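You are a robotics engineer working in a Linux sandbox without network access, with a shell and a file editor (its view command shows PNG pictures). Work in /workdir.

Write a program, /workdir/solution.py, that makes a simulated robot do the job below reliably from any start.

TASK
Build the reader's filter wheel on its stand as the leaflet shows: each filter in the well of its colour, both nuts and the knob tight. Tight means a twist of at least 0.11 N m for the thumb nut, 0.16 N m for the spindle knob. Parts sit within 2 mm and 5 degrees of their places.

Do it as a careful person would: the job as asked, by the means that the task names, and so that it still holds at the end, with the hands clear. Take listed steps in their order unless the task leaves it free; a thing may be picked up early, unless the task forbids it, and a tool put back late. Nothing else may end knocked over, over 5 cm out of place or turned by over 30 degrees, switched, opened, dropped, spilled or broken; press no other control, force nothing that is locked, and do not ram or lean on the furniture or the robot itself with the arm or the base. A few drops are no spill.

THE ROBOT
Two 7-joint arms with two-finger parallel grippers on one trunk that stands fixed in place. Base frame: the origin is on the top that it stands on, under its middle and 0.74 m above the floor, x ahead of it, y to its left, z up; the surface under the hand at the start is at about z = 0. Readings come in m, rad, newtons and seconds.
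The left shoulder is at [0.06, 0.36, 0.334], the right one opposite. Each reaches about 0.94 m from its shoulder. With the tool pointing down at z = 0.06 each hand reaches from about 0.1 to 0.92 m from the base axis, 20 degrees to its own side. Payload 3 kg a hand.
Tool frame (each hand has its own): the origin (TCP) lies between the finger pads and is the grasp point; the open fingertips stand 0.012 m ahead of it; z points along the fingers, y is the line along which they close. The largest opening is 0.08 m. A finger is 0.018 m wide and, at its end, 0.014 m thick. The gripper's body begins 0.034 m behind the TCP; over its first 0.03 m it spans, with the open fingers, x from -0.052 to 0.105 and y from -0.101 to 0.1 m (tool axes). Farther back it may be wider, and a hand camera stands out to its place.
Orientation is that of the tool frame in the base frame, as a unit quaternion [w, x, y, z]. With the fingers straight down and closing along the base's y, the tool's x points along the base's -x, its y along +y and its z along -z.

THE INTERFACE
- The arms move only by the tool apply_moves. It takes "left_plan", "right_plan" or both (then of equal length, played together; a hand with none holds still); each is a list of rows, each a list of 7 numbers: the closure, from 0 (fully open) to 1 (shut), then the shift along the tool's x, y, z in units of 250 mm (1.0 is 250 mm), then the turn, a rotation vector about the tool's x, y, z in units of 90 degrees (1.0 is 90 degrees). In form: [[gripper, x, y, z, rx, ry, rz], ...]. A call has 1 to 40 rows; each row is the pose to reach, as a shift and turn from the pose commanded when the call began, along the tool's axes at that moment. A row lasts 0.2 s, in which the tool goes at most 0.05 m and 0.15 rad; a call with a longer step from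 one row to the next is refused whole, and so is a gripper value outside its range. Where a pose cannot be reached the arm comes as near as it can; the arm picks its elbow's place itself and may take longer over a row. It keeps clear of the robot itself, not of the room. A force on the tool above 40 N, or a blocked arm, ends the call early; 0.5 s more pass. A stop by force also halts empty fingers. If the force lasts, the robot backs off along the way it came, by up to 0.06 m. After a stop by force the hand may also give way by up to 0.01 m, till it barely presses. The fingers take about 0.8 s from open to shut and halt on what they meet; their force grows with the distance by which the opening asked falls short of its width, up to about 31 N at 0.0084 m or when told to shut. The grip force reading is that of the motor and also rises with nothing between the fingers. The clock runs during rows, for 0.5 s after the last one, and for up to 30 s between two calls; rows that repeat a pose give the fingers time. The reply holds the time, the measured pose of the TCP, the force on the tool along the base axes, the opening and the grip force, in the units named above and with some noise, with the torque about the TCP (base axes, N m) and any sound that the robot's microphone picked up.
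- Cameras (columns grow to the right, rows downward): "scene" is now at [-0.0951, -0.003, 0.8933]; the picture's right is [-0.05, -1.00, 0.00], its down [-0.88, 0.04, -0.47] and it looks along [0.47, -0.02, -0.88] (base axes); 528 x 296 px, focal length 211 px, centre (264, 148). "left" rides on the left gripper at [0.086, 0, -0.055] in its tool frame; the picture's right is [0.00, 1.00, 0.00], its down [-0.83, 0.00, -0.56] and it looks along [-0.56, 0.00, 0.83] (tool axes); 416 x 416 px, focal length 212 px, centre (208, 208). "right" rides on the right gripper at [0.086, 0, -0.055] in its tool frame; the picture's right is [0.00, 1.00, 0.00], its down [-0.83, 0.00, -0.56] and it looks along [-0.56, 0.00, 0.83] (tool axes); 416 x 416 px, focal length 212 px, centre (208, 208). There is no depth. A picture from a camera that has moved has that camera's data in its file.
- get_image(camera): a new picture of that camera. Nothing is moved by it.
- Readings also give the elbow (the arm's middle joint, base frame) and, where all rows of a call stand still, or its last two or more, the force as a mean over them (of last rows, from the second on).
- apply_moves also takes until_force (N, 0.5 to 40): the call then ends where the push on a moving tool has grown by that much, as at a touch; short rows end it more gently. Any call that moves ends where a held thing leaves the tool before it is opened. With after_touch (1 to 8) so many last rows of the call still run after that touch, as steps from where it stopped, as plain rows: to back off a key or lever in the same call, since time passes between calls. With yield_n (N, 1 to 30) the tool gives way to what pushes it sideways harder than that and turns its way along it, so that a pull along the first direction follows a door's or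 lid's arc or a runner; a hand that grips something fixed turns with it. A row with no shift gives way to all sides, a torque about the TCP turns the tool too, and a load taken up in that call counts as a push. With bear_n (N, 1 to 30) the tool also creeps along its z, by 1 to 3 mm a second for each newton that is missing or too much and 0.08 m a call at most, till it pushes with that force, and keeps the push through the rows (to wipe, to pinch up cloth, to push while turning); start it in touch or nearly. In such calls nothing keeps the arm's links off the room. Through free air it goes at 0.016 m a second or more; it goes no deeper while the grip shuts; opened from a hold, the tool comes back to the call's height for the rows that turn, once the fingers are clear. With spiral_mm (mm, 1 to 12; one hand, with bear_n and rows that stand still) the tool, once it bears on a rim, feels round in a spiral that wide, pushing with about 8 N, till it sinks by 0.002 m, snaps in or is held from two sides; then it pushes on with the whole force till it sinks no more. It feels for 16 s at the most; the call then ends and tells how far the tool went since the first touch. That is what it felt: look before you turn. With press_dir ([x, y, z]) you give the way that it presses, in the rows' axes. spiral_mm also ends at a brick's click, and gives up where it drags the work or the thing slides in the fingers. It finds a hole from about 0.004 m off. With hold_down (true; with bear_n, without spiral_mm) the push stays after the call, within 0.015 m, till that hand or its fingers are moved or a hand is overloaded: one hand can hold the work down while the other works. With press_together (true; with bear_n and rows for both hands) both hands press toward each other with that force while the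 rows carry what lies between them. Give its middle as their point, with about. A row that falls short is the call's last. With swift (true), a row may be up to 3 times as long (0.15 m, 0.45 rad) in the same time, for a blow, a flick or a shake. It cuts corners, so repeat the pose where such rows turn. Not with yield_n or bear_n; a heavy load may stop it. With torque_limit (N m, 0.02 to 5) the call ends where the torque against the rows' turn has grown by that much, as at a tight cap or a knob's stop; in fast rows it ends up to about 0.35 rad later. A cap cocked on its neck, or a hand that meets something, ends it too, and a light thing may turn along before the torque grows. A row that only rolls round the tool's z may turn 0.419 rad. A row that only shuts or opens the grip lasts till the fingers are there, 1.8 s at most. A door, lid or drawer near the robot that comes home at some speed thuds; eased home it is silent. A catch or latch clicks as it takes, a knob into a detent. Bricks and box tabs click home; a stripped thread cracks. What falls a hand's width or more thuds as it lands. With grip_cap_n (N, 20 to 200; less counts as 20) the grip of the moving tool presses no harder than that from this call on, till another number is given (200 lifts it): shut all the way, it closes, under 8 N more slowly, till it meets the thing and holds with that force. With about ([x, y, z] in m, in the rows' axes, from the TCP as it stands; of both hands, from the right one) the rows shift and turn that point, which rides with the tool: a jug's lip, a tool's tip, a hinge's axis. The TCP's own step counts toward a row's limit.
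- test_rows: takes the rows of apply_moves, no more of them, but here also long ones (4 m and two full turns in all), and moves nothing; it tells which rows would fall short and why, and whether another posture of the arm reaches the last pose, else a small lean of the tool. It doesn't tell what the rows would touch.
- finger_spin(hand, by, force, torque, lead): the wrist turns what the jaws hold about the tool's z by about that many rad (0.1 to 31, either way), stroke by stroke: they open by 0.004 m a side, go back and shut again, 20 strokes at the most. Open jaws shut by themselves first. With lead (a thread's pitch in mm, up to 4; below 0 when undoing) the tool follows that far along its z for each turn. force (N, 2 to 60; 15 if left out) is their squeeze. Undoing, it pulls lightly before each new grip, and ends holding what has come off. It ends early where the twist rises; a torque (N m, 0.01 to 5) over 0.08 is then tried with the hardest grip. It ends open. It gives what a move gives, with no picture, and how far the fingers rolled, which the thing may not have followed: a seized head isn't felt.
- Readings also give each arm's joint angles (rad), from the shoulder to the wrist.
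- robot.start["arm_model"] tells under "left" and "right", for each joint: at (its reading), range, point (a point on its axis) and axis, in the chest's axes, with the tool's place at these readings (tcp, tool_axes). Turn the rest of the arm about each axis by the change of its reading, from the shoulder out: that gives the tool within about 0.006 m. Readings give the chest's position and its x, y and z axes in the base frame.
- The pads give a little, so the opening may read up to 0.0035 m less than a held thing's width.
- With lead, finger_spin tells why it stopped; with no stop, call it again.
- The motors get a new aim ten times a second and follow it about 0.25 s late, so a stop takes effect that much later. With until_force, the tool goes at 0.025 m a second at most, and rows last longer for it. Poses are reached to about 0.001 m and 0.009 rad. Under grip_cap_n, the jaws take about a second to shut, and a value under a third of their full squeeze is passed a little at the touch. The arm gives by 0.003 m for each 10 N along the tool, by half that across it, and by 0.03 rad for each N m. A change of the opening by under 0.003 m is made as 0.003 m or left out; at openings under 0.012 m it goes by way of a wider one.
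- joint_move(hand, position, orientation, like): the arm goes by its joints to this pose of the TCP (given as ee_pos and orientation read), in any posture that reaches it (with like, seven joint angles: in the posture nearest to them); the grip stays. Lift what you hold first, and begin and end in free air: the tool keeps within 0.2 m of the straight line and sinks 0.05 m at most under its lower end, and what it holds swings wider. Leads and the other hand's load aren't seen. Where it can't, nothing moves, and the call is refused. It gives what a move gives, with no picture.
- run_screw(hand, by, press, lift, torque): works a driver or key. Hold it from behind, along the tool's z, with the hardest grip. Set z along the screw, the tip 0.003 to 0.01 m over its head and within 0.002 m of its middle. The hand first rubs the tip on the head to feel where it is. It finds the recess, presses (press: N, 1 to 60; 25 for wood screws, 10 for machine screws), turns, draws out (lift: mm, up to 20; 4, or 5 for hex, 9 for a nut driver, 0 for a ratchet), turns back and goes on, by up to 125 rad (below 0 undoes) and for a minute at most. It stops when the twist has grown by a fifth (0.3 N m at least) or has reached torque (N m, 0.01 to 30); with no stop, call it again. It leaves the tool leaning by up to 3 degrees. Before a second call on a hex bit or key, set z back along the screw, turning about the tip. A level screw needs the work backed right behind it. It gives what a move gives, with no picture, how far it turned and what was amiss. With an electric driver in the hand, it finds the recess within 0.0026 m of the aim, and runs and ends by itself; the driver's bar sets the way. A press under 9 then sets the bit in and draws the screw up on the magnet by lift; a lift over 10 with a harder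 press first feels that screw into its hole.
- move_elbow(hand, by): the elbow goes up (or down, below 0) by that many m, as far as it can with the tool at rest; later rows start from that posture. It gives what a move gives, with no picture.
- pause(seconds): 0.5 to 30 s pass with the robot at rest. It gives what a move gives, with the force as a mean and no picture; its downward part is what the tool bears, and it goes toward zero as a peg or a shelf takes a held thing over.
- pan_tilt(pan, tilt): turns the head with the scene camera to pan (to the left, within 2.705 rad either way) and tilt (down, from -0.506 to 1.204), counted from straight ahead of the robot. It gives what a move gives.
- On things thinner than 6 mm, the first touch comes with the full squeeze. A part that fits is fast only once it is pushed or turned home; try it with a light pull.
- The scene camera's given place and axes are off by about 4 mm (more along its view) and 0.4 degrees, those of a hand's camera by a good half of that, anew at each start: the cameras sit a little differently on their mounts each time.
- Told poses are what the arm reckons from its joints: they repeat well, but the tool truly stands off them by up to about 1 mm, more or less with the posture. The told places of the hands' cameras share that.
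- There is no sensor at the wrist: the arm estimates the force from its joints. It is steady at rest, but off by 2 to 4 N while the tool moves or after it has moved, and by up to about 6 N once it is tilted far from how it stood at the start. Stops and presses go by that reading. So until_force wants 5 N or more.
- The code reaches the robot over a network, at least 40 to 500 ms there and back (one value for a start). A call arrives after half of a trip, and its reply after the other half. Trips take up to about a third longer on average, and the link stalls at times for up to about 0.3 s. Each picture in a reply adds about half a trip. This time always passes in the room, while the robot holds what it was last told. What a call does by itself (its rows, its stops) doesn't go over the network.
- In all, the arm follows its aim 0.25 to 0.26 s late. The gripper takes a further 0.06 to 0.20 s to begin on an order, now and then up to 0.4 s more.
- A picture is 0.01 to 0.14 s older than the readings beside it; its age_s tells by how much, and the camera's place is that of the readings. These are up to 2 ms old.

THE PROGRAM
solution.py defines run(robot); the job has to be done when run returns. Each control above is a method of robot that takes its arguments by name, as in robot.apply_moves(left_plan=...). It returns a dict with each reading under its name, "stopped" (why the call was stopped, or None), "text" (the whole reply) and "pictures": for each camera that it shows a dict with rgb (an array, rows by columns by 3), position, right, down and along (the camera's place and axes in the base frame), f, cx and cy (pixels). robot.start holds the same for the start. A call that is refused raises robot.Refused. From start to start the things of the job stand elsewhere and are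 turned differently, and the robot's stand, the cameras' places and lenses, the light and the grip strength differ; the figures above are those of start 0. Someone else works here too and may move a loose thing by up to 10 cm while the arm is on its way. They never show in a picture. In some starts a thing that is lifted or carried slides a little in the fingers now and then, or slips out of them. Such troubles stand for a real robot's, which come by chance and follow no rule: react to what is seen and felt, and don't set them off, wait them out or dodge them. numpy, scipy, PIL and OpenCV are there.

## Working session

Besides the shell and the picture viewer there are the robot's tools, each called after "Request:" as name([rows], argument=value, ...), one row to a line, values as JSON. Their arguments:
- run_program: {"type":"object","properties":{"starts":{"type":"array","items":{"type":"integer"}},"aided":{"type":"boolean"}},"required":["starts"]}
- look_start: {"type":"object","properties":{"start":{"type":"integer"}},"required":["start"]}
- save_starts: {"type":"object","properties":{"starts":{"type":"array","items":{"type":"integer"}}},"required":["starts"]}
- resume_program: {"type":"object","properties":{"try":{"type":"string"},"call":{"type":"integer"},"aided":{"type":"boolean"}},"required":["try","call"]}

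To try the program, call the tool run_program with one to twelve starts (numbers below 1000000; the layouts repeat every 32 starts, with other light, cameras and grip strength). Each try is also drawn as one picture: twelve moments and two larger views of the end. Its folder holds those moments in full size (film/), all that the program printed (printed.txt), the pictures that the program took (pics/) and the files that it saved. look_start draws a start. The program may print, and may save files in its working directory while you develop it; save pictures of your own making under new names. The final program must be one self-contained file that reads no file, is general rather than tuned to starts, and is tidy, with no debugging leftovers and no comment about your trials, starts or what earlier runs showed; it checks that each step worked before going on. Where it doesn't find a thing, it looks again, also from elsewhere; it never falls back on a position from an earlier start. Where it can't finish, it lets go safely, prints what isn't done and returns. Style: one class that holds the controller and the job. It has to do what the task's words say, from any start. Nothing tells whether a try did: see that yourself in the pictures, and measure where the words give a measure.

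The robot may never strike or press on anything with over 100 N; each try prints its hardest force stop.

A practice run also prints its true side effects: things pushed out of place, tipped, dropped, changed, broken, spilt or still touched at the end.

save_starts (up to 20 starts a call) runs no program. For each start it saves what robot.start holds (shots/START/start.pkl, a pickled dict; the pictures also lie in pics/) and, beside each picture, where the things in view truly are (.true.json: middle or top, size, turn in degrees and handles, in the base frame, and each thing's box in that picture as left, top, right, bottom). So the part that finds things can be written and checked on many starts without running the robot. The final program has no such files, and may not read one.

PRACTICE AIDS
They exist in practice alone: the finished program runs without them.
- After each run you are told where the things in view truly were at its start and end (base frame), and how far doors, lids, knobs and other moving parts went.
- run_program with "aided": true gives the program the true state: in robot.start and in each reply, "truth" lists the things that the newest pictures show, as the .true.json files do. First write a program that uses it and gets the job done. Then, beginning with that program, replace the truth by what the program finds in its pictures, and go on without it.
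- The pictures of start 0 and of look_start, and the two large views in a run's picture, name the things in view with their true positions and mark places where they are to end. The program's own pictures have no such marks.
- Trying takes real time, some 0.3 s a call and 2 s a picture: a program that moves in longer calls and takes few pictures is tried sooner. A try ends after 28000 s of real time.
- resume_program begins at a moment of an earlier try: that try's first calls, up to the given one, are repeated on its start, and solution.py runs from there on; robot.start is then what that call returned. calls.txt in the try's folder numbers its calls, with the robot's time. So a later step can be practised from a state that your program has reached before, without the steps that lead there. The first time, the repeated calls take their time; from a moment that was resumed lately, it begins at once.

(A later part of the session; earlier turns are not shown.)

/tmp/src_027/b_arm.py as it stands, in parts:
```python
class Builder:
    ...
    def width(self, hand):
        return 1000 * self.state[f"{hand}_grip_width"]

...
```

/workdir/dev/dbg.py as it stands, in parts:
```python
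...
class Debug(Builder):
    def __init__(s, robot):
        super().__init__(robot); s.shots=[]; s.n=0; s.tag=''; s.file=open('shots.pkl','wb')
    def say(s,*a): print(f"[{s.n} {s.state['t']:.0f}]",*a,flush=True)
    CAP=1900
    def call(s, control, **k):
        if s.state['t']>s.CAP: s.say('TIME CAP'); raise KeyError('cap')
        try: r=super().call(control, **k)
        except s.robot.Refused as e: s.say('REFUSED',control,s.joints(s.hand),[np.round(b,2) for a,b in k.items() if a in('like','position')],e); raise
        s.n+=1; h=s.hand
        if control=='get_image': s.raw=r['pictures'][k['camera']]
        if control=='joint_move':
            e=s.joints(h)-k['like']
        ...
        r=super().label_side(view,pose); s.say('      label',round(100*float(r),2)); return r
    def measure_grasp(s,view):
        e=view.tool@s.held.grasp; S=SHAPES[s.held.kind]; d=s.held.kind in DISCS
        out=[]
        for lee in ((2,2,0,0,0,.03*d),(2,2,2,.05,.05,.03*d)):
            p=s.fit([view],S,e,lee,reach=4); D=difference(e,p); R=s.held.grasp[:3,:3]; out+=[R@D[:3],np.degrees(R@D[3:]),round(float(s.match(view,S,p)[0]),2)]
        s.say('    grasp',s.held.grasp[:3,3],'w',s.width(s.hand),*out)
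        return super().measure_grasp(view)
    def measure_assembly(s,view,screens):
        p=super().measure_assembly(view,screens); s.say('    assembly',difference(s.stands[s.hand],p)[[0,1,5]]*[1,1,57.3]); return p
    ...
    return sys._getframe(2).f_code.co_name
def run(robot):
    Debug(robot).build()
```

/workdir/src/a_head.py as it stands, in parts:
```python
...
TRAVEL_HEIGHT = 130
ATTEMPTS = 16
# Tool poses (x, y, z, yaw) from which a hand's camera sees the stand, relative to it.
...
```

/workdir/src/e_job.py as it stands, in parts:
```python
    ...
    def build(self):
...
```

View /workdir/v/pp.png

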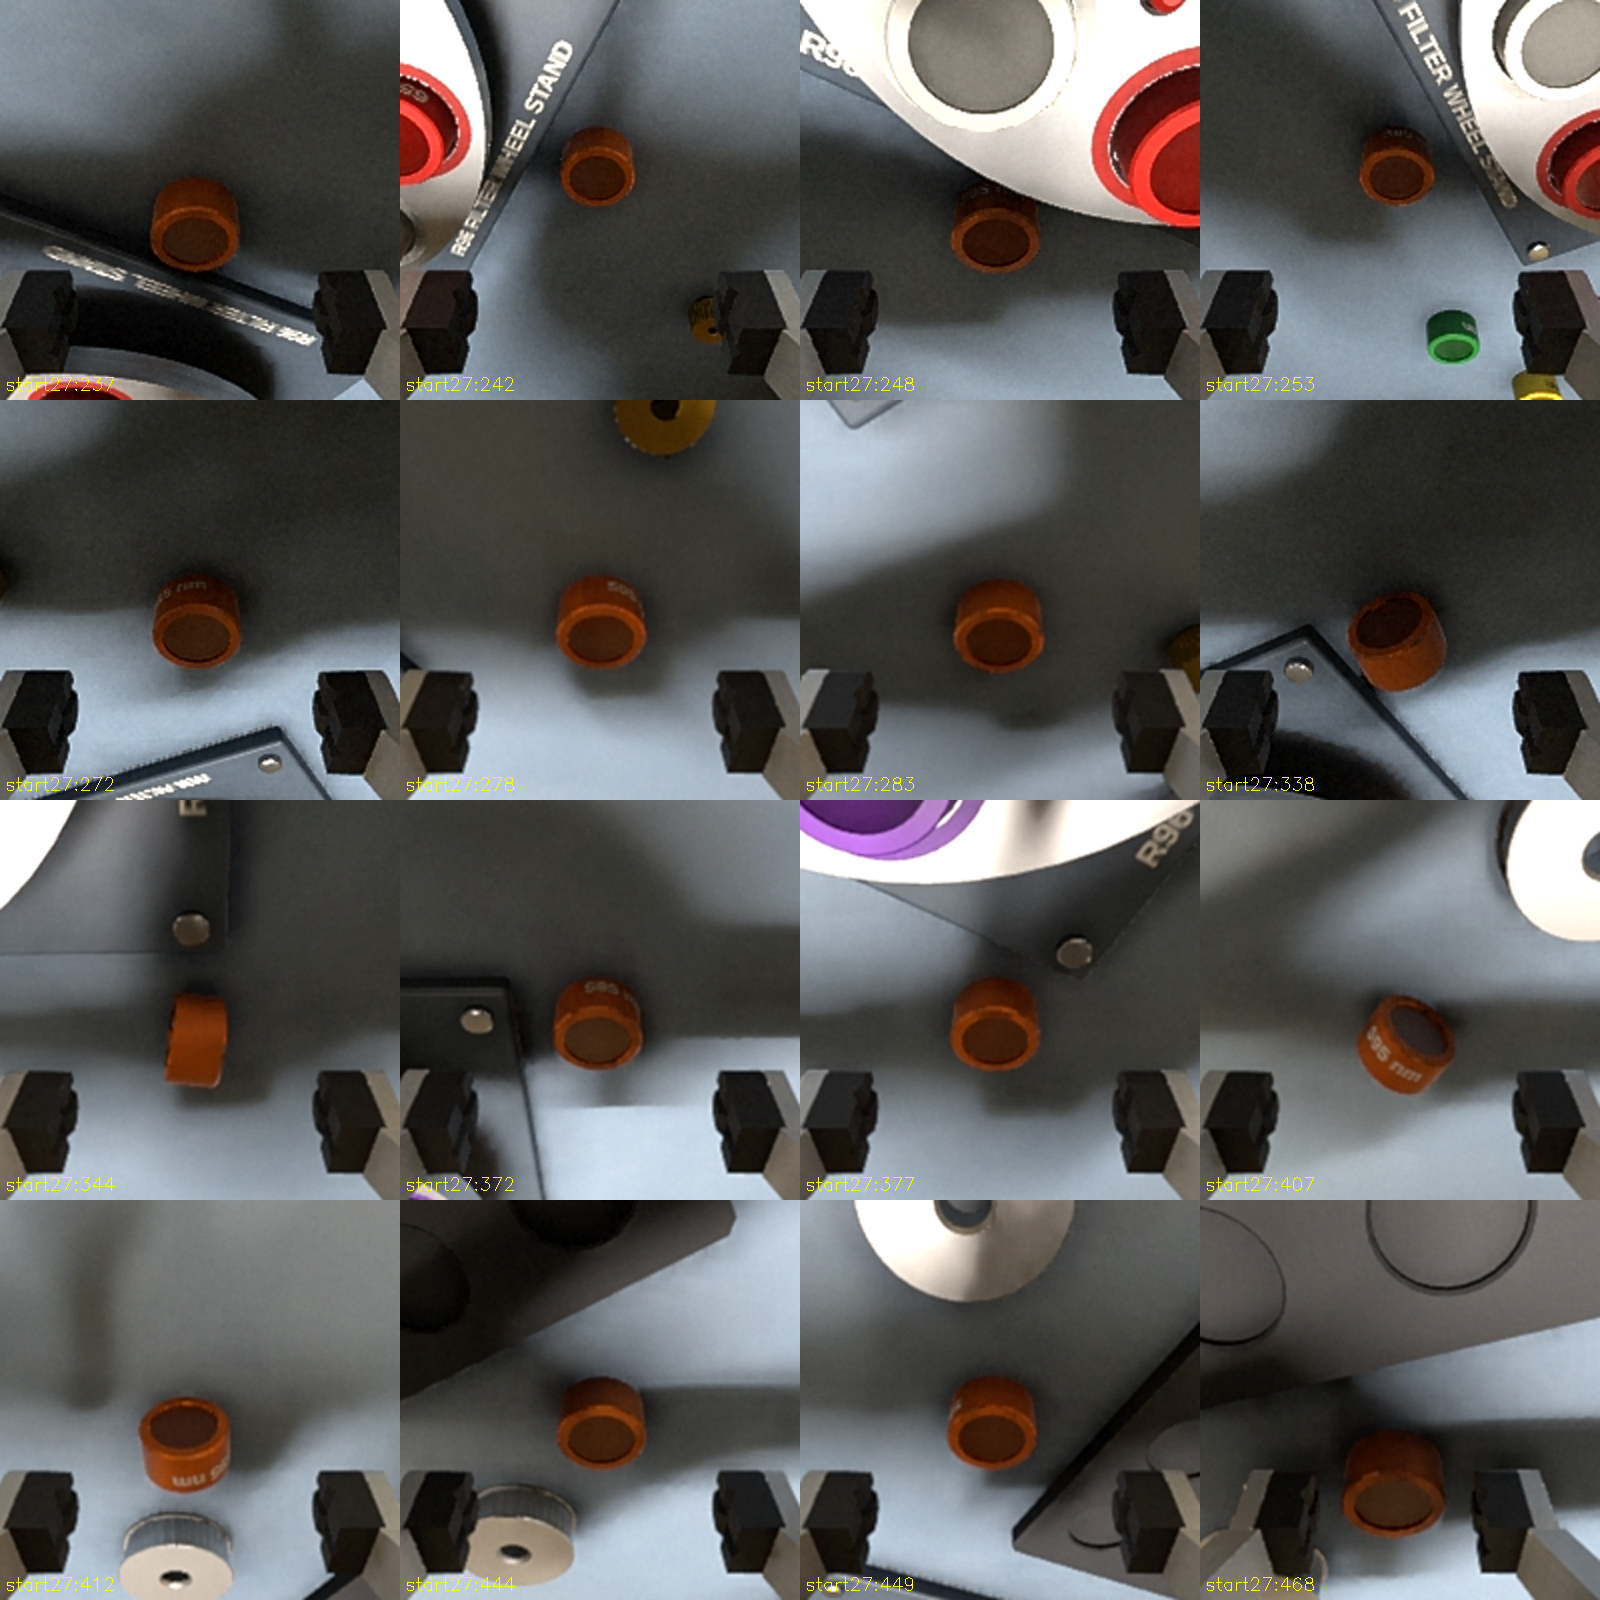

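```bash
cd /workdir; sed -i 's/^ATTEMPTS = 16/ATTEMPTS = 24/' src/a_head.py; sed -i 's/CAP=1900/CAP=2600/' dev/dbg.py; python3 - <<'E'
import re
s=open('/workdir/dev/dbg.py').read()
a=s.index('    def measure_grasp'); b=s.index('    def measure_assembly')
s=s[:a]+'''    def measure_grasp(s,view):
        g=super().measure_grasp(view); s.say('    grasp',s.held.grasp[:3,3],'w',s.width(s.hand),'moved',g[:3,3]-s.held.grasp[:3,3]); return g
'''+s[b:]
s=s.replace('''def run(robot):
    Debug(robot).build()''','''def run(robot):
    import sys,builtins
    log=open('log.txt','w'); keep=builtins.print
    Debug.say=lambda s,*a: keep(f"[{s.n} {s.state['t']:.0f}]",*a,file=log,flush=True)
    globals()['print']=lambda *a,**k:(keep(*a,file=log,flush=True),'upright hand' in str(a) or keep(*a))
    Debug(robot).build()''')
open('/workdir/dev/dbg.py','w').write(s)
E
python3 dev/mk.py dbg; awk 'length>120' src/*.py; cat dev/lg.sh dev/lg2.sh; df -h /workdir | tail -1
```

```text
1467 lines
#!/bin/bash
sed -e 's/stopped in row \([0-9]*\) ([a-z]* hand): the force on the tool changed.*/TOUCH\1/' -e 's/stopped in row \([0-9]*\) ([a-z]* hand): the torque grew.*/TORQUE\1/' -e 's/; the commanded pose.*//' -e 's/apply_moves //' -e 's/  */ /g' -e "s/'until_force': 15/uf/" -e 's/00000000000[0-9]*//' -e 's/99999999999[0-9]*//' runs/$1/printed.txt | cut -c1-${2:-200}
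#!/bin/bash
bash dev/lg.sh $1 400 | grep -vE "sight|posture off|label|^\[[0-9 ]*\] hunt|^ [a-z]* tip" | sed -e 's/\.0\b//g' -e 's/\[ /[/g' -e 's/ \]/]/g' -e 's/ F \[.*| */ /' -e 's/ op \([0-9.]*\) \[.*/ op \1/' | cut -c1-${2:-170}
/dev/vda        252G  4.8G   77G   6% /
```

Request:
run_program(starts=[24,25,27,22,29,33,34,35,36,40,43,44], aided=true)

```text
start 24: the program ran to its end; ended at 874 s after 441 calls; force stops 1, the hardest at 40 N; side effects: none; picture: runs/029_start24/film.png
truly, at the start (base frame, m): filter wheel middle [0.271, 0.206, 0.017], turned -93.0 degrees; optical filter middle [0.315, -0.337, 0.007], turned -173.0 degrees; optical filter middle [0.384, -0.363, 0.007], turned 163.0 degrees; optical filter middle [0.15, -0.076, 0.007], turned 135.0 degrees; optical filter middle [0.119, 0.001, 0.007], turned -36.0 degrees; optical filter middle [0.187, -0.402, 0.007], turned 36.0 degrees; retaining plate middle [0.391, 0.414, 0.008], turned 42.0 degrees; drive pulley middle [0.455, -0.226, 0.007], turned 81.0 degrees; spindle knob middle [0.393, -0.096, 0.01], turned 178.0 degrees; leaflet middle [0.544, 0.074, 0.133], turned -95.0 degrees
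truly, at the end (base frame, m): filter wheel middle [0.28, -0.005, 0.045], turned -90.0 degrees; optical filter middle [0.232, 0.014, 0.038], turned -175.0 degrees; optical filter middle [0.26, 0.043, 0.038], turned 90.0 degrees; optical filter middle [0.3, 0.043, 0.038], turned -49.0 degrees; optical filter middle [0.328, 0.015, 0.038], turned -114.0 degrees; optical filter middle [0.328, -0.025, 0.038], turned -126.0 degrees; optical filter middle [0.301, -0.053, 0.038], turned -17.0 degrees; optical filter middle [0.233, -0.025, 0.038], turned -152.0 degrees; retaining plate middle [0.28, -0.005, 0.053], turned -90.0 degrees; drive pulley middle [0.28, -0.005, 0.069], turned 67.0 degrees; thumb nut middle [0.281, -0.068, 0.055], turned -142.0 degrees; thumb nut middle [0.28, 0.058, 0.055], turned 160.0 degrees; spindle knob middle [0.28, -0.005, 0.086], turned -137.0 degrees; leaflet middle [0.544, 0.074, 0.133], turned -95.0 degrees; filter holder middle [0.255, -0.23, 0.004], turned -90.0 degrees
The filter wheel is built.

start 25: the program ran to its end; ended at 770 s after 380 calls; force stops 0; side effects: none; picture: runs/029_start25/film.png
truly, at the start (base frame, m): filter wheel middle [0.396, 0.35, 0.017], turned 112.0 degrees; optical filter middle [0.391, 0.014, 0.007], turned 115.0 degrees; optical filter middle [0.509, -0.1, 0.007], turned 78.0 degrees; optical filter middle [0.416, -0.172, 0.007], turned -24.0 degrees; retaining plate middle [0.411, 0.603, 0.008], turned 133.0 degrees; drive pulley middle [0.311, -0.216, 0.007], turned 99.0 degrees; thumb nut middle [0.47, 0.142, 0.007], turned 174.0 degrees; spindle knob middle [0.59, -0.205, 0.01], turned 173.0 degrees; leaflet middle [0.622, 0.168, 0.133], turned -88.0 degrees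; filter holder middle [0.305, -0.08, 0.004], turned -90.0 degrees
truly, at the end (base frame, m): filter wheel middle [0.33, 0.145, 0.045], turned -90.0 degrees; optical filter middle [0.282, 0.165, 0.038], turned 174.0 degrees; optical filter middle [0.31, 0.193, 0.038], turned 76.0 degrees; optical filter middle [0.35, 0.193, 0.038], turned 77.0 degrees; optical filter middle [0.378, 0.165, 0.038], turned -157.0 degrees; optical filter middle [0.378, 0.125, 0.038], turned -145.0 degrees; optical filter middle [0.35, 0.097, 0.038], turned 96.0 degrees; optical filter middle [0.311, 0.097, 0.038], turned 82.0 degrees; optical filter middle [0.282, 0.125, 0.038], turned 90.0 degrees; retaining plate middle [0.33, 0.145, 0.053], turned -90.0 degrees; drive pulley middle [0.33, 0.145, 0.069], turned 8.0 degrees; thumb nut middle [0.33, 0.208, 0.055], turned -82.0 degrees; thumb nut middle [0.33, 0.082, 0.055], turned 174.0 degrees; spindle knob middle [0.33, 0.145, 0.086], turned -107.0 degrees; leaflet middle [0.622, 0.168, 0.133], turned -88.0 degrees
teal filter: it is not where it was; trying again.
The filter wheel is built.

start 27: the program ran to its end; ended at 945 s after 418 calls; force stops 0; side effects: none; picture: runs/029_start27/film.png
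truly, at the start (base frame, m): filter wheel middle [0.174, 0.184, 0.017], turned 18.0 degrees; optical filter middle [0.48, 0.039, 0.007], turned 88.0 degrees; optical filter middle [0.455, -0.175, 0.007], turned -31.0 degrees; optical filter middle [0.268, -0.424, 0.007], turned -81.0 degrees; optical filter middle [0.433, -0.485, 0.007], turned 13.0 degrees; optical filter middle [0.198, -0.171, 0.007], turned 85.0 degrees; optical filter middle [0.217, -0.241, 0.007], turned 93.0 degrees; optical filter middle [0.416, -0.229, 0.007], turned -137.0 degrees; optical filter middle [0.447, -0.015, 0.007], turned -7.0 degrees; retaining plate middle [0.416, 0.241, 0.008], turned 146.0 degrees; drive pulley middle [0.424, -0.294, 0.007], turned -178.0 degrees; thumb nut middle [0.371, -0.414, 0.007], turned -109.0 degrees; spindle knob middle [0.141, -0.253, 0.01], turned 110.0 degrees; leaflet middle [0.63, -0.059, 0.133], turned -90.0 degrees; filter holder middle [0.305, -0.28, 0.004], turned -90.0 degrees
truly, at the end (base frame, m): filter wheel middle [0.33, -0.055, 0.045], turned -91.0 degrees; optical filter middle [0.283, -0.034, 0.038], turned 83.0 degrees; optical filter middle [0.311, -0.006, 0.038], turned 50.0 degrees; optical filter middle [0.351, -0.008, 0.038], turned -91.0 degrees; optical filter middle [0.379, -0.036, 0.038], turned 77.0 degrees; optical filter middle [0.378, -0.076, 0.038], turned 106.0 degrees; optical filter middle [0.349, -0.104, 0.038], turned 131.0 degrees; optical filter middle [0.309, -0.103, 0.038], turned -145.0 degrees; retaining plate middle [0.33, -0.055, 0.053], turned 89.0 degrees; drive pulley middle [0.33, -0.055, 0.069], turned -119.0 degrees; thumb nut middle [0.331, 0.008, 0.055], turned 140.0 degrees; thumb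 nut middle [0.329, -0.118, 0.055], turned -36.0 degrees; spindle knob middle [0.33, -0.055, 0.086], turned -142.0 degrees; filter holder middle [0.305, -0.28, 0.004], turned -90.0 degrees
spindle knob: it slipped out of the fingers; trying again.
The filter wheel is built.

start 22: the program ran to its end; ended at 728 s after 407 calls; force stops 0; side effects: none; picture: runs/029_start22/film.png
truly, at the start (base frame, m): filter wheel middle [0.427, 0.243, 0.017], turned 177.0 degrees; optical filter middle [0.443, -0.04, 0.007], turned -6.0 degrees; optical filter middle [0.459, 0.102, 0.007], turned 141.0 degrees; optical filter middle [0.419, -0.287, 0.007], turned 110.0 degrees; optical filter middle [0.628, -0.24, 0.007], turned 8.0 degrees; optical filter middle [0.49, -0.109, 0.007], turned 156.0 degrees; retaining plate middle [0.429, 0.509, 0.008], turned -1.0 degrees; drive pulley middle [0.148, -0.077, 0.007], turned 0.0 degrees; thumb nut middle [0.484, -0.003, 0.007], turned 106.0 degrees; spindle knob middle [0.565, -0.237, 0.01], turned -7.0 degrees; leaflet middle [0.628, 0.049, 0.133], turned -89.0 degrees; filter holder middle [0.305, -0.18, 0.004], turned -90.0 degrees
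truly, at the end (base frame, m): filter wheel middle [0.33, 0.045, 0.045], turned -90.0 degrees; optical filter middle [0.282, 0.065, 0.038], turned 16.0 degrees; optical filter middle [0.311, 0.093, 0.038], turned 180.0 degrees; optical filter middle [0.351, 0.093, 0.038], turned 99.0 degrees; optical filter middle [0.378, 0.064, 0.038], turned 103.0 degrees; optical filter middle [0.378, 0.025, 0.038], turned 161.0 degrees; optical filter middle [0.35, -0.003, 0.038], turned -1.0 degrees; optical filter middle [0.31, -0.003, 0.038], turned 121.0 degrees; optical filter middle [0.282, 0.025, 0.038], turned -167.0 degrees; retaining plate middle [0.33, 0.045, 0.053], turned -90.0 degrees; drive pulley middle [0.33, 0.045, 0.069], turned 136.0 degrees; thumb nut middle [0.33, -0.018, 0.055], turned 107.0 degrees; thumb nut middle [0.331, 0.108, 0.055], turned 83.0 degrees; spindle knob middle [0.33, 0.045, 0.086], turned -4.0 degrees; filter holder middle [0.305, -0.18, 0.004], turned -90.0 degrees
white filter: it is not where it was; trying again.
The filter wheel is built.

start 29: the program ran to its end; ended at 1113 s after 466 calls; force stops 0; side effects: none; picture: runs/029_start29/film.png
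truly, at the start (base frame, m): filter wheel middle [0.258, 0.171, 0.017], turned 16.0 degrees; optical filter middle [0.486, -0.182, 0.007], turned 168.0 degrees; optical filter middle [0.471, -0.051, 0.007], turned 84.0 degrees; retaining plate middle [0.369, 0.402, 0.008], turned 171.0 degrees; drive pulley middle [0.477, -0.117, 0.007], turned -114.0 degrees; thumb nut middle [0.441, 0.042, 0.007], turned 71.0 degrees; spindle knob middle [0.17, -0.298, 0.01], turned -133.0 degrees; leaflet middle [0.634, -0.005, 0.133], turned -90.0 degrees
truly, at the end (base frame, m): filter wheel middle [0.33, -0.005, 0.045], turned -91.0 degrees; optical filter middle [0.311, 0.043, 0.038], turned 180.0 degrees; optical filter middle [0.351, 0.043, 0.038], turned 85.0 degrees; optical filter middle [0.379, 0.014, 0.038], turned -20.0 degrees; optical filter middle [0.378, -0.026, 0.038], turned 174.0 degrees; optical filter middle [0.349, -0.053, 0.038], turned 105.0 degrees; optical filter middle [0.309, -0.053, 0.038], turned 107.0 degrees; optical filter middle [0.281, -0.024, 0.038], turned -98.0 degrees; retaining plate middle [0.33, -0.005, 0.053], turned 89.0 degrees; drive pulley middle [0.33, -0.005, 0.069], turned -70.0 degrees; thumb nut middle [0.329, -0.068, 0.055], turned 117.0 degrees; thumb nut middle [0.331, 0.058, 0.055], turned -153.0 degrees; spindle knob middle [0.33, -0.005, 0.086], turned -130.0 degrees; filter holder middle [0.305, -0.23, 0.004], turned -90.0 degrees
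thumb nut 1: it sits too high; trying again.
The filter wheel is built.

start 33: the program ran to its end; ended at 702 s after 411 calls; force stops 0; side effects: none; picture: runs/029_start33/film.png
truly, at the start (base frame, m): filter wheel middle [0.218, 0.105, 0.017], turned -170.0 degrees; optical filter middle [0.502, -0.1, 0.007], turned -21.0 degrees; optical filter middle [0.493, -0.05, 0.007], turned 56.0 degrees; retaining plate middle [0.438, 0.314, 0.008], turned -92.0 degrees; drive pulley middle [0.405, -0.504, 0.007], turned 36.0 degrees; thumb nut middle [0.491, 0.001, 0.007], turned -161.0 degrees; thumb nut middle [0.479, -0.291, 0.007], turned -69.0 degrees; leaflet middle [0.634, -0.055, 0.133], turned -90.0 degrees
truly, at the end (base frame, m): filter wheel middle [0.33, -0.055, 0.045], turned -91.0 degrees; optical filter middle [0.283, -0.035, 0.038], turned 69.0 degrees; optical filter middle [0.311, -0.007, 0.038], turned 164.0 degrees; optical filter middle [0.351, -0.007, 0.038], turned -124.0 degrees; optical filter middle [0.379, -0.036, 0.038], turned 36.0 degrees; optical filter middle [0.378, -0.076, 0.038], turned 132.0 degrees; optical filter middle [0.35, -0.104, 0.038], turned -29.0 degrees; optical filter middle [0.31, -0.103, 0.038], turned 17.0 degrees; optical filter middle [0.282, -0.075, 0.038], turned 29.0 degrees; retaining plate middle [0.33, -0.055, 0.053], turned -90.0 degrees; thumb nut middle [0.33, -0.118, 0.055], turned 168.0 degrees; spindle knob middle [0.33, -0.055, 0.086], turned 8.0 degrees; filter holder middle [0.305, -0.28, 0.004], turned -90.0 degrees
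green filter: it is not where it was; trying again.
The filter wheel is built.

start 34: the program ran to its end; ended at 862 s after 435 calls; force stops 0; side effects: none; picture: runs/029_start34/film.png
truly, at the start (base frame, m): filter wheel middle [0.154, 0.204, 0.017], turned -75.0 degrees; optical filter middle [0.471, 0.125, 0.007], turned 163.0 degrees; optical filter middle [0.516, -0.251, 0.007], turned 15.0 degrees; optical filter middle [0.48, -0.007, 0.007], turned 34.0 degrees; optical filter middle [0.286, -0.066, 0.007], turned -137.0 degrees; optical filter middle [0.132, -0.208, 0.007], turned 13.0 degrees; optical filter middle [0.399, -0.086, 0.007], turned -152.0 degrees; optical filter middle [0.32, -0.333, 0.007], turned -21.0 degrees; retaining plate middle [0.475, 0.414, 0.008], turned -30.0 degrees; drive pulley middle [0.162, -0.051, 0.007], turned -17.0 degrees; thumb nut middle [0.484, -0.394, 0.007], turned -128.0 degrees; spindle knob middle [0.43, -0.169, 0.01], turned -149.0 degrees; leaflet middle [0.626, 0.042, 0.133], turned -90.0 degrees; filter holder middle [0.305, -0.18, 0.004], turned -90.0 degrees
truly, at the end (base frame, m): filter wheel middle [0.33, 0.045, 0.045], turned -90.0 degrees; optical filter middle [0.282, 0.064, 0.038], turned 157.0 degrees; optical filter middle [0.31, 0.093, 0.038], turned 23.0 degrees; optical filter middle [0.35, 0.093, 0.038], turned 117.0 degrees; optical filter middle [0.378, 0.065, 0.038], turned 8.0 degrees; optical filter middle [0.378, 0.025, 0.038], turned -130.0 degrees; optical filter middle [0.351, -0.003, 0.038], turned 67.0 degrees; optical filter middle [0.311, -0.003, 0.038], turned -174.0 degrees; optical filter middle [0.283, 0.025, 0.038], turned 2.0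 degrees; retaining plate middle [0.33, 0.045, 0.053], turned -90.0 degrees; drive pulley middle [0.33, 0.045, 0.069], turned 54.0 degrees; thumb nut middle [0.33, 0.108, 0.055], turned 33.0 degrees; thumb nut middle [0.331, -0.018, 0.055], turned -29.0 degrees; spindle knob middle [0.33, 0.045, 0.086], turned -164.0 degrees; filter holder middle [0.305, -0.18, 0.004], turned -90.0 degrees
violet filter: it is not where it was; trying again.
drive pulley: it slipped out of the fingers; trying again.
The filter wheel is built.

start 35: the program ran to its end; ended at 733 s after 374 calls; force stops 0; side effects: none; picture: runs/029_start35/film.png
truly, at the start (base frame, m): filter wheel middle [0.137, 0.195, 0.017], turned 135.0 degrees; optical filter middle [0.211, -0.029, 0.007], turned 5.0 degrees; optical filter middle [0.462, -0.125, 0.007], turned -73.0 degrees; optical filter middle [0.132, -0.164, 0.007], turned 11.0 degrees; optical filter middle [0.394, -0.317, 0.007], turned 8.0 degrees; optical filter middle [0.147, 0.019, 0.007], turned -154.0 degrees; optical filter middle [0.4, -0.126, 0.007], turned -49.0 degrees; optical filter middle [0.458, 0.022, 0.007], turned -17.0 degrees; optical filter middle [0.411, 0.21, 0.007], turned -121.0 degrees; retaining plate middle [0.43, 0.456, 0.008], turned 31.0 degrees; drive pulley middle [0.214, -0.335, 0.007], turned -74.0 degrees; thumb nut middle [0.325, 0.195, 0.007], turned -168.0 degrees; spindle knob middle [0.463, -0.301, 0.01], turned -120.0 degrees; leaflet middle [0.615, 0.04, 0.133], turned -90.0 degrees
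truly, at the end (base frame, m): filter wheel middle [0.33, 0.045, 0.045], turned -90.0 degrees; optical filter middle [0.282, 0.065, 0.038], turned -3.0 degrees; optical filter middle [0.31, 0.093, 0.038], turned -20.0 degrees; optical filter middle [0.35, 0.093, 0.038], turned 138.0 degrees; optical filter middle [0.378, 0.065, 0.038], turned 89.0 degrees; optical filter middle [0.378, 0.025, 0.038], turned -102.0 degrees; optical filter middle [0.351, -0.003, 0.038], turned -26.0 degrees; optical filter middle [0.31, -0.003, 0.038], turned -85.0 degrees; optical filter middle [0.283, 0.025, 0.038], turned 81.0 degrees; retaining plate middle [0.33, 0.045, 0.053], turned -90.0 degrees; drive pulley middle [0.33, 0.045, 0.069], turned 46.0 degrees; thumb nut middle [0.331, -0.018, 0.055], turned 177.0 degrees; thumb nut middle [0.33, 0.108, 0.055], turned 177.0 degrees; spindle knob middle [0.33, 0.045, 0.086], turned -120.0 degrees; filter holder middle [0.305, -0.18, 0.004], turned -90.0 degrees
The filter wheel is built.

start 36: the program ran to its end; ended at 862 s after 468 calls; force stops 0; side effects: none; picture: runs/029_start36/film.png
truly, at the start (base frame, m): filter wheel middle [0.175, 0.114, 0.017], turned -34.0 degrees; optical filter middle [0.455, -0.184, 0.007], turned -64.0 degrees; optical filter middle [0.456, -0.291, 0.007], turned 46.0 degrees; optical filter middle [0.45, -0.372, 0.007], turned 69.0 degrees; optical filter middle [0.395, -0.311, 0.007], turned -42.0 degrees; optical filter middle [0.328, -0.482, 0.007], turned -132.0 degrees; optical filter middle [0.579, -0.406, 0.007], turned 111.0 degrees; optical filter middle [0.492, -0.133, 0.007], turned -140.0 degrees; optical filter middle [0.154, -0.119, 0.007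], turned -175.0 degrees; retaining plate middle [0.382, 0.345, 0.008], turned -178.0 degrees; drive pulley middle [0.18, -0.274, 0.007], turned 76.0 degrees; thumb nut middle [0.458, 0.0, 0.007], turned -72.0 degrees; thumb nut middle [0.283, -0.406, 0.007], turned 46.0 degrees; leaflet middle [0.631, -0.047, 0.133], turned -90.0 degrees; filter holder middle [0.305, -0.28, 0.004], turned -90.0 degrees
truly, at the end (base frame, m): filter wheel middle [0.33, -0.055, 0.045], turned -91.0 degrees; optical filter middle [0.282, -0.035, 0.038], turned -60.0 degrees; optical filter middle [0.311, -0.007, 0.038], turned 68.0 degrees; optical filter middle [0.351, -0.007, 0.038], turned 151.0 degrees; optical filter middle [0.379, -0.036, 0.038], turned -50.0 degrees; optical filter middle [0.378, -0.076, 0.038], turned 21.0 degrees; optical filter middle [0.349, -0.103, 0.038], turned 132.0 degrees; optical filter middle [0.31, -0.103, 0.038], turned -179.0 degrees; optical filter middle [0.282, -0.074, 0.038], turned -123.0 degrees; retaining plate middle [0.33, -0.055, 0.053], turned 89.0 degrees; drive pulley middle [0.33, -0.055, 0.069], turned 120.0 degrees; thumb nut middle [0.331, 0.008, 0.055], turned -43.0 degrees; thumb nut middle [0.329, -0.118, 0.055], turned 39.0 degrees; spindle knob middle [0.33, -0.055, 0.086], turned 124.0 degrees; filter holder middle [0.305, -0.28, 0.004], turned -90.0 degrees
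retaining plate: it slipped out of the fingers; trying again.
The filter wheel is built.

start 40: the program ran to its end; ended at 823 s after 444 calls; force stops 0; side effects: none; picture: runs/029_start40/film.png
truly, at the start (base frame, m): filter wheel middle [0.227, 0.296, 0.017], turned -136.0 degrees; optical filter middle [0.404, 0.186, 0.007], turned 170.0 degrees; optical filter middle [0.587, -0.223, 0.007], turned 118.0 degrees; optical filter middle [0.482, 0.087, 0.007], turned 123.0 degrees; optical filter middle [0.194, 0.051, 0.007], turned 74.0 degrees; optical filter middle [0.245, -0.346, 0.007], turned -88.0 degrees; retaining plate middle [0.58, 0.398, 0.008], turned 70.0 degrees; drive pulley middle [0.437, -0.185, 0.007], turned -41.0 degrees; thumb nut middle [0.473, -0.028, 0.007], turned -132.0 degrees; spindle knob middle [0.14, 0.009, 0.01], turned -137.0 degrees; leaflet middle [0.634, 0.045, 0.133], turned -90.0 degrees
truly, at the end (base frame, m): filter wheel middle [0.33, 0.045, 0.045], turned -90.0 degrees; optical filter middle [0.283, 0.065, 0.038], turned 104.0 degrees; optical filter middle [0.35, 0.093, 0.038], turned 67.0 degrees; optical filter middle [0.378, 0.064, 0.038], turned 145.0 degrees; optical filter middle [0.378, 0.025, 0.038], turned -20.0 degrees; optical filter middle [0.35, -0.003, 0.038], turned 37.0 degrees; optical filter middle [0.31, -0.003, 0.038], turned 10.0 degrees; optical filter middle [0.282, 0.025, 0.038], turned 76.0 degrees; retaining plate middle [0.33, 0.045, 0.053], turned -90.0 degrees; drive pulley middle [0.33, 0.045, 0.069], turned -102.0 degrees; thumb nut middle [0.33, -0.018, 0.055], turned -148.0 degrees; thumb nut middle [0.33, 0.108, 0.055], turned 75.0 degrees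; spindle knob middle [0.33, 0.045, 0.086], turned -47.0 degrees; filter holder middle [0.305, -0.18, 0.004], turned -90.0 degrees
violet filter: it is not where it was; trying again.
The filter wheel is built.

start 43: the program ran to its end; ended at 713 s after 374 calls; force stops 0; side effects: none; picture: runs/029_start43/film.png
truly, at the start (base frame, m): filter wheel middle [0.356, 0.25, 0.017], turned 90.0 degrees; optical filter middle [0.126, 0.035, 0.007], turned -54.0 degrees; optical filter middle [0.311, -0.374, 0.007], turned -23.0 degrees; optical filter middle [0.437, -0.02, 0.007], turned -45.0 degrees; optical filter middle [0.114, -0.067, 0.007], turned 120.0 degrees; optical filter middle [0.444, -0.239, 0.007], turned -132.0 degrees; optical filter middle [0.131, -0.189, 0.007], turned -47.0 degrees; optical filter middle [0.206, 0.033, 0.007], turned -12.0 degrees; retaining plate middle [0.413, 0.439, 0.008], turned 102.0 degrees; drive pulley middle [0.568, -0.198, 0.007], turned -150.0 degrees; spindle knob middle [0.41, -0.356, 0.01], turned -16.0 degrees; leaflet middle [0.595, 0.077, 0.133], turned -84.0 degrees
truly, at the end (base frame, m): filter wheel middle [0.33, 0.045, 0.045], turned -90.0 degrees; optical filter middle [0.283, 0.065, 0.038], turned 163.0 degrees; optical filter middle [0.31, 0.093, 0.038], turned 61.0 degrees; optical filter middle [0.35, 0.093, 0.038], turned -98.0 degrees; optical filter middle [0.378, 0.065, 0.038], turned -80.0 degrees; optical filter middle [0.378, 0.025, 0.038], turned -80.0 degrees; optical filter middle [0.311, -0.003, 0.038], turned -52.0 degrees; retaining plate middle [0.33, 0.045, 0.053], turned 90.0 degrees; drive pulley middle [0.33, 0.045, 0.069], turned -75.0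 degrees; thumb nut middle [0.33, 0.108, 0.055], turned 4.0 degrees; thumb nut middle [0.33, -0.018, 0.055], turned 77.0 degrees; spindle knob middle [0.33, 0.045, 0.086], turned 93.0 degrees; filter holder middle [0.305, -0.18, 0.004], turned -90.0 degrees; leaflet middle [0.595, 0.077, 0.133], turned -84.0 degrees
The filter wheel is built.

start 44: the program ran to its end; ended at 680 s after 371 calls; force stops 0; side effects: none; picture: runs/029_start44/film.png
truly, at the start (base frame, m): filter wheel middle [0.277, 0.279, 0.017], turned 79.0 degrees; optical filter middle [0.417, -0.281, 0.007], turned -17.0 degrees; optical filter middle [0.405, -0.338, 0.007], turned 0.0 degrees; optical filter middle [0.158, -0.122, 0.007], turned -82.0 degrees; optical filter middle [0.192, 0.035, 0.007], turned 91.0 degrees; optical filter middle [0.399, -0.179, 0.007], turned -178.0 degrees; optical filter middle [0.134, -0.233, 0.007], turned 136.0 degrees; optical filter middle [0.394, -0.233, 0.007], turned -141.0 degrees; retaining plate middle [0.487, 0.393, 0.008], turned -130.0 degrees; drive pulley middle [0.465, 0.057, 0.007], turned -26.0 degrees; thumb nut middle [0.495, -0.003, 0.007], turned 30.0 degrees; spindle knob middle [0.511, -0.214, 0.01], turned -62.0 degrees; leaflet middle [0.634, 0.045, 0.133], turned -90.0 degrees
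truly, at the end (base frame, m): filter wheel middle [0.33, 0.045, 0.045], turned -91.0 degrees; optical filter middle [0.282, 0.066, 0.038], turned 4.0 degrees; optical filter middle [0.311, 0.093, 0.038], turned -38.0 degrees; optical filter middle [0.351, 0.093, 0.038], turned 82.0 degrees; optical filter middle [0.378, 0.064, 0.038], turned -46.0 degrees; optical filter middle [0.377, 0.024, 0.038], turned 96.0 degrees; optical filter middle [0.349, -0.004, 0.038], turned -96.0 degrees; optical filter middle [0.309, -0.003, 0.038], turned 22.0 degrees; optical filter middle [0.281, 0.026, 0.038], turned -90.0 degrees; retaining plate middle [0.33, 0.045, 0.053], turned 89.0 degrees; drive pulley middle [0.33, 0.045, 0.069], turned -27.0 degrees; thumb nut middle [0.331, 0.108, 0.055], turned 59.0 degrees; thumb nut middle [0.329, -0.018, 0.055], turned 49.0 degrees; spindle knob middle [0.33, 0.045, 0.086], turned -12.0 degrees; filter holder middle [0.305, -0.18, 0.004], turned -90.0 degrees
The filter wheel is built.
```

```bash
cd /workdir; sed -i 's#runs/$1/printed.txt#runs/$1/log.txt#' dev/lg.sh; grep -n -B6 -A8 "40" runs/029_start24/log.txt | grep -B7 -A6 -iE "stopped.*(40|above|overload)" | cut -c1-260 | head -40; echo; bash dev/lg2.sh 029_start29 200 | sed -n '/== thumb nut 1/,/== thumb nut 2/p'; grep -c spiral_mm runs/029*/log.txt | tr '\n' ' '
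```

```text
212:[388 740]     sight pulley 0 white 0.05/51 [ 455.67 -224.77] yaw -0.0 score 0.68 tcp [ 455.5 -224.9   38.8]
213-[389 743]      apply_moves {'until_force': 15} [ 455.6 -224.4   14.4] F [0.3, -0.2, 0.7] T -0.06 w 0.0568  |  
214-[390 743]     sight pulley 0 white 0.05/50 [ 455.38 -223.91] yaw -0.0 score 0.72 tcp [ 455.6 -224.4   14.4]
215-[393 749]    posture off [-0.43  0.    0.43 -0.   -0.03  0.    0.02]
216-[396 750]     grasp [-0.37  0.   14.4 ] w 41.8 moved [-0.15  0.04 -0.57]
217-[396 750]     assembly [-0.34 -0.05  0.43]
218-[397 752]     insert [279.73  -4.64  75.84] now [ -0.04  -0.31 -29.86   0.45  -0.34   1.94]
219:[398 755]      apply_moves {'until_force': 15} [279.9  -4.   76.4] F [1.4, 0.2, 0.6] T -0.11 w 0.0415  | stopped in row 13 (right hand): the force on the tool passed its limit at 40 N (the readings are from after the stop); the commanded pose is now the me
220:[401 758]     assembly [-0.19  0.03  0.33]
221:[401 758]     seat [0.  0.  0.5] 0.59
222:[401 758] == spindle knob
223:[403 760]   reach right [392.94 -95.13  17.  ] yaw 0.00 lean 0.00 tip 0 True w 32 op 46 [ 0.48  0.04  0.18  2.65 -0.02  0.45  0.68]
224:[404 760]     sight knob 0 white 0.04/-153 [392.94 -94.97] yaw 0.0 score 0.65 tcp [393.1 -95.8 130. ]
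225:[406 763]     sight knob 0 white 0.02/61 [393.31 -94.95] yaw 0.0 score 0.58 tcp [392.2 -94.6  41.1]

[271 384] == thumb nut 1
[273 386] reach left [441.52 40.87 16.5] yaw 0.00 lean -0.00 tip 0 True w 20 op 34
[277 390] {uf} [441.6 42.2 16.7] 
[284 397] grasp [0. 0. 16.7] w 18.5 moved [-0.64 0.92 -0.96]
[284 397] assembly [-0.39 -0.81 1.08]
[285 398] insert [331.91 -67.35 68.55] now [-0.44 0.28 -11.35 -4.17 -3.39 1.15]
[286 400] {uf} [332. -67.4 69.2] 
[287 403] {'torque_limit': 0.4} [331.3 -67. 68.5] 
[289 412] {'torque_limit': 0.4} [330.6 -67.4 66.8] 
[291 420] {'torque_limit': 0.4} [330.6 -67.1 66.6] 
[293 428] {'torque_limit': 0.4} [330.9 -67.4 66.] 
[295 436] {'torque_limit': 0.4} [331.3 -67.6 64.9] 
[297 444] {'torque_limit': 0.4} [330.9 -67.6 64.5] 
[299 451] {'torque_limit': 0.4} [330.9 -67.5 64.1] 
[301 459] {'torque_limit': 0.4} [331.2 -67.1 63.7] 
[302 482] finger_spin {'hand': 'left', 'by': 8, 'force': 30, 'lead': 0.01, 'torque': 0.143} [329.6 -67.5 63.2] the twist at the wrist rose to the torque asked for 
[303 496] finger_spin {'hand': 'left', 'by': 8, 'force': 30, 'lead': 0.01, 'torque': 0.143} [329.2 -67.5 63.1] the twist at the wrist rose to the torque asked for 
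[304 511] finger_spin {'hand': 'left', 'by': 8, 'force': 30, 'lead': 0.01, 'torque': 0.143} [329.7 -68. 63.1] the twist at the wrist rose to the torque asked for 
[305 525] finger_spin {'hand': 'left', 'by': 8, 'force': 30, 'lead': 0.01, 'torque': 0.143} [329.4 -68.2 63.1] the twist at the wrist rose to the torque asked for 
[306 540] finger_spin {'hand': 'left', 'by': 8, 'force': 30, 'lead': 0.01, 'torque': 0.143} [329.5 -68.3 63.] the twist at the wrist rose to the torque asked for 
[307 552] finger_spin {'hand': 'left', 'by': 8, 'force': 30, 'lead': 0.01, 'torque': 0.143} [329.6 -68.5 62.9] the twist at the wrist rose to the torque asked for 
[310 555] assembly [0.02 0.04 -0.14]
[310 555] seat [0. 0. 2.] 0.55
thumb nut 1: it sits too high; trying again.
[310 555] == thumb nut 1
[312 558] reach left [330.28 -67.06 66.51] yaw 3.14 lean -0.00 tip 0 True w 20 op 24.5
[316 563] {uf} [330.2 -67.8 65.6] 
[319 630] finger_spin {'hand': 'left', 'by': -20, 'force': 30, 'lead': -0.8} [331.5 -67.8 68.1] 
[320 703] finger_spin {'hand': 'left', 'by': -20, 'force': 30, 'lead': -0.8} [331.5 -67.1 69.4] 
[321 734] finger_spin {'hand': 'left', 'by': -20, 'force': 30, 'lead': -0.8} [331.7 -67.1 75.] it has come off its thread and is still held 
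[326 740] grasp [1.19 0. 15.6] w 18.5 moved [-0.25 0.93 0.78]
[326 740] assembly [-0.3 -0.59 1.18]
[327 741] insert [333.21 -66.97 69.19] now [0.31 0.01 -11.21 3.91 1.16 4.05]
[328 743] {uf} [333.6 -67.4 76.8] TOUCH5
[329 745] {'bear_n': 8, 'spiral_mm': 3} [331.9 -67.4 70.1] stopped in row 3 (left hand): it sank and bears again, or is held from two sides
[330 746] {uf} [331.9 -67.4 70.1] 
[331 749] {'torque_limit': 0.4} [331.4 -66.8 69.4] 
[333 758] {'torque_limit': 0.4} [331. -67.8 67.6] 
[335 766] {'torque_limit': 0.4} [331.2 -66.8 66.7] 
[337 774] {'torque_limit': 0.4} [331.6 -66.7 66.3] 
[339 782] {'torque_limit': 0.4} [331.2 -67. 65.2] 
[341 790] {'torque_limit': 0.4} [331.5 -67.7 64.9] 
[343 798] {'torque_limit': 0.4} [331.3 -66.8 64.5] 
[345 805] {'torque_limit': 0.4} [331.2 -67.3 63.7] 
[346 828] finger_spin {'hand': 'left', 'by': 8, 'force': 30, 'lead': 0.01, 'torque': 0.143} [330.6 -67.3 63.7] the twist at the wrist rose to the torque asked for 
[347 840] finger_spin {'hand': 'left', 'by': 8, 'force': 30, 'lead': 0.01, 'torque': 0.143} [329.5 -67.3 63.] the twist at the wrist rose to the torque asked for 
[350 842] assembly [0.08 -0.08 0.01]
[350 842] seat [0. 0. 1.5] 0.63
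[350 842] == thumb nut 2
runs/029_start22/log.txt:0 runs/029_start24/log.txt:1 runs/029_start25/log.txt:0 runs/029_start27/log.txt:2 runs/029_start29/log.txt:2 runs/029_start33/log.txt:0 runs/029_start34/log.txt:0 runs/029_start35/log.txt:1 runs/029_start36/log.txt:0 runs/029_start40/log.txt:2 runs/029_start43/log.txt:0 runs/029_start44/log.txt:0 
```

```bash
cd /workdir; cat > dev/st.py <<'E'
import sys,glob,re,collections,numpy as np
np.set_printoptions(precision=2,suppress=True,linewidth=200)
S=collections.defaultdict(list); G=collections.defaultdict(list); N=collections.defaultdict(list); Z=collections.defaultdict(list)
for f in glob.glob(f'runs/{sys.argv[1]}*/log.txt'):
    for l in open(f):
        num=lambda t:[float(x) for x in re.findall(r'-?\d+\.?\d*',t)]
        if ' == ' in l: k=l.split('== ')[1].strip(); k='filter' if 'filter' in k else k.rstrip(' 12'); n=0; first=True
        elif '    seat' in l: S[k].append(num(l.split('seat')[1])[2:4]); N[k].append(n)
        elif '  moved' in l or ' moved ' in l: G[k].append(num(l.split('moved')[1]))
        elif 'finger_spin' in l: n+=1
        elif '    insert' in l: z=num(l.split('insert')[1])[2]; Z[k].append(0); ins=True
        elif 'until_force' in l and Z[k] and ins: Z[k][-1]=num(l.split('}')[1])[2]-z
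        if 'torque_limit' in l or 'seat' in l: ins=False
        if ' == ' in l: ins=False
for k in S:
    a=np.array(S[k]); g=np.array(G[k]); print(k,'height',dict(sorted(collections.Counter(a[:,0].tolist()).items())),'score min',a[:,1].min(),'moved',g.mean(0),g.std(0),'z end',np.percentile(Z[k],[0,50,90,100]),'spins',N[k] if max(N[k]) else '')
E
python3 dev/st.py 029
```

```text
wheel height {0.0: 5, 0.5: 6, 1.0: 1} score min 0.78 moved [ 0.2  -0.05 -0.23] [0.68 0.49 1.05] z end [0.18 0.69 0.97 1.03] spins 
filter height {-2.0: 2, -1.5: 7, -1.0: 9, -0.5: 23, 0.0: 31, 0.5: 19, 1.0: 5} score min 0.53 moved [0.12 0.06 0.23] [0.5  0.65 0.49] z end [-0.78  0.05  0.5   1.19] spins 
retaining plate height {0.5: 4, 1.0: 5, 1.5: 3} score min 0.56 moved [-0.08 -0.21  0.15] [0.87 0.74 1.43] z end [-0.11  0.25  0.52  0.76] spins 
thumb nut height {-0.5: 6, 0.0: 7, 0.5: 8, 1.0: 2, 1.5: 1, 2.0: 1} score min 0.52 moved [-0.16 -0.04  0.31] [0.47 0.58 0.61] z end [-1.24  0.19  0.47  0.91] spins [2, 2, 2, 2, 2, 2, 2, 2, 2, 2, 2, 2, 2, 2, 2, 2, 2, 2, 6, 5, 2, 2, 2, 2, 2]
drive pulley height {-1.5: 1, -1.0: 1, -0.5: 1, 0.0: 6, 0.5: 2, 1.0: 1} score min 0.48 moved [ 0.63 -0.23 -0.19] [0.78 0.45 0.3 ] z end [-0.05  0.44  0.86  0.96] spins 
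spindle knob height {-1.0: 1, -0.5: 3, 0.0: 5, 0.5: 3} score min 0.38 moved [ 0.25 -0.13 -0.19] [0.68 0.48 0.37] z end [-0.21  0.38  0.63  0.8 ] spins [2, 2, 2, 2, 2, 2, 2, 2, 2, 2, 2, 2]
```

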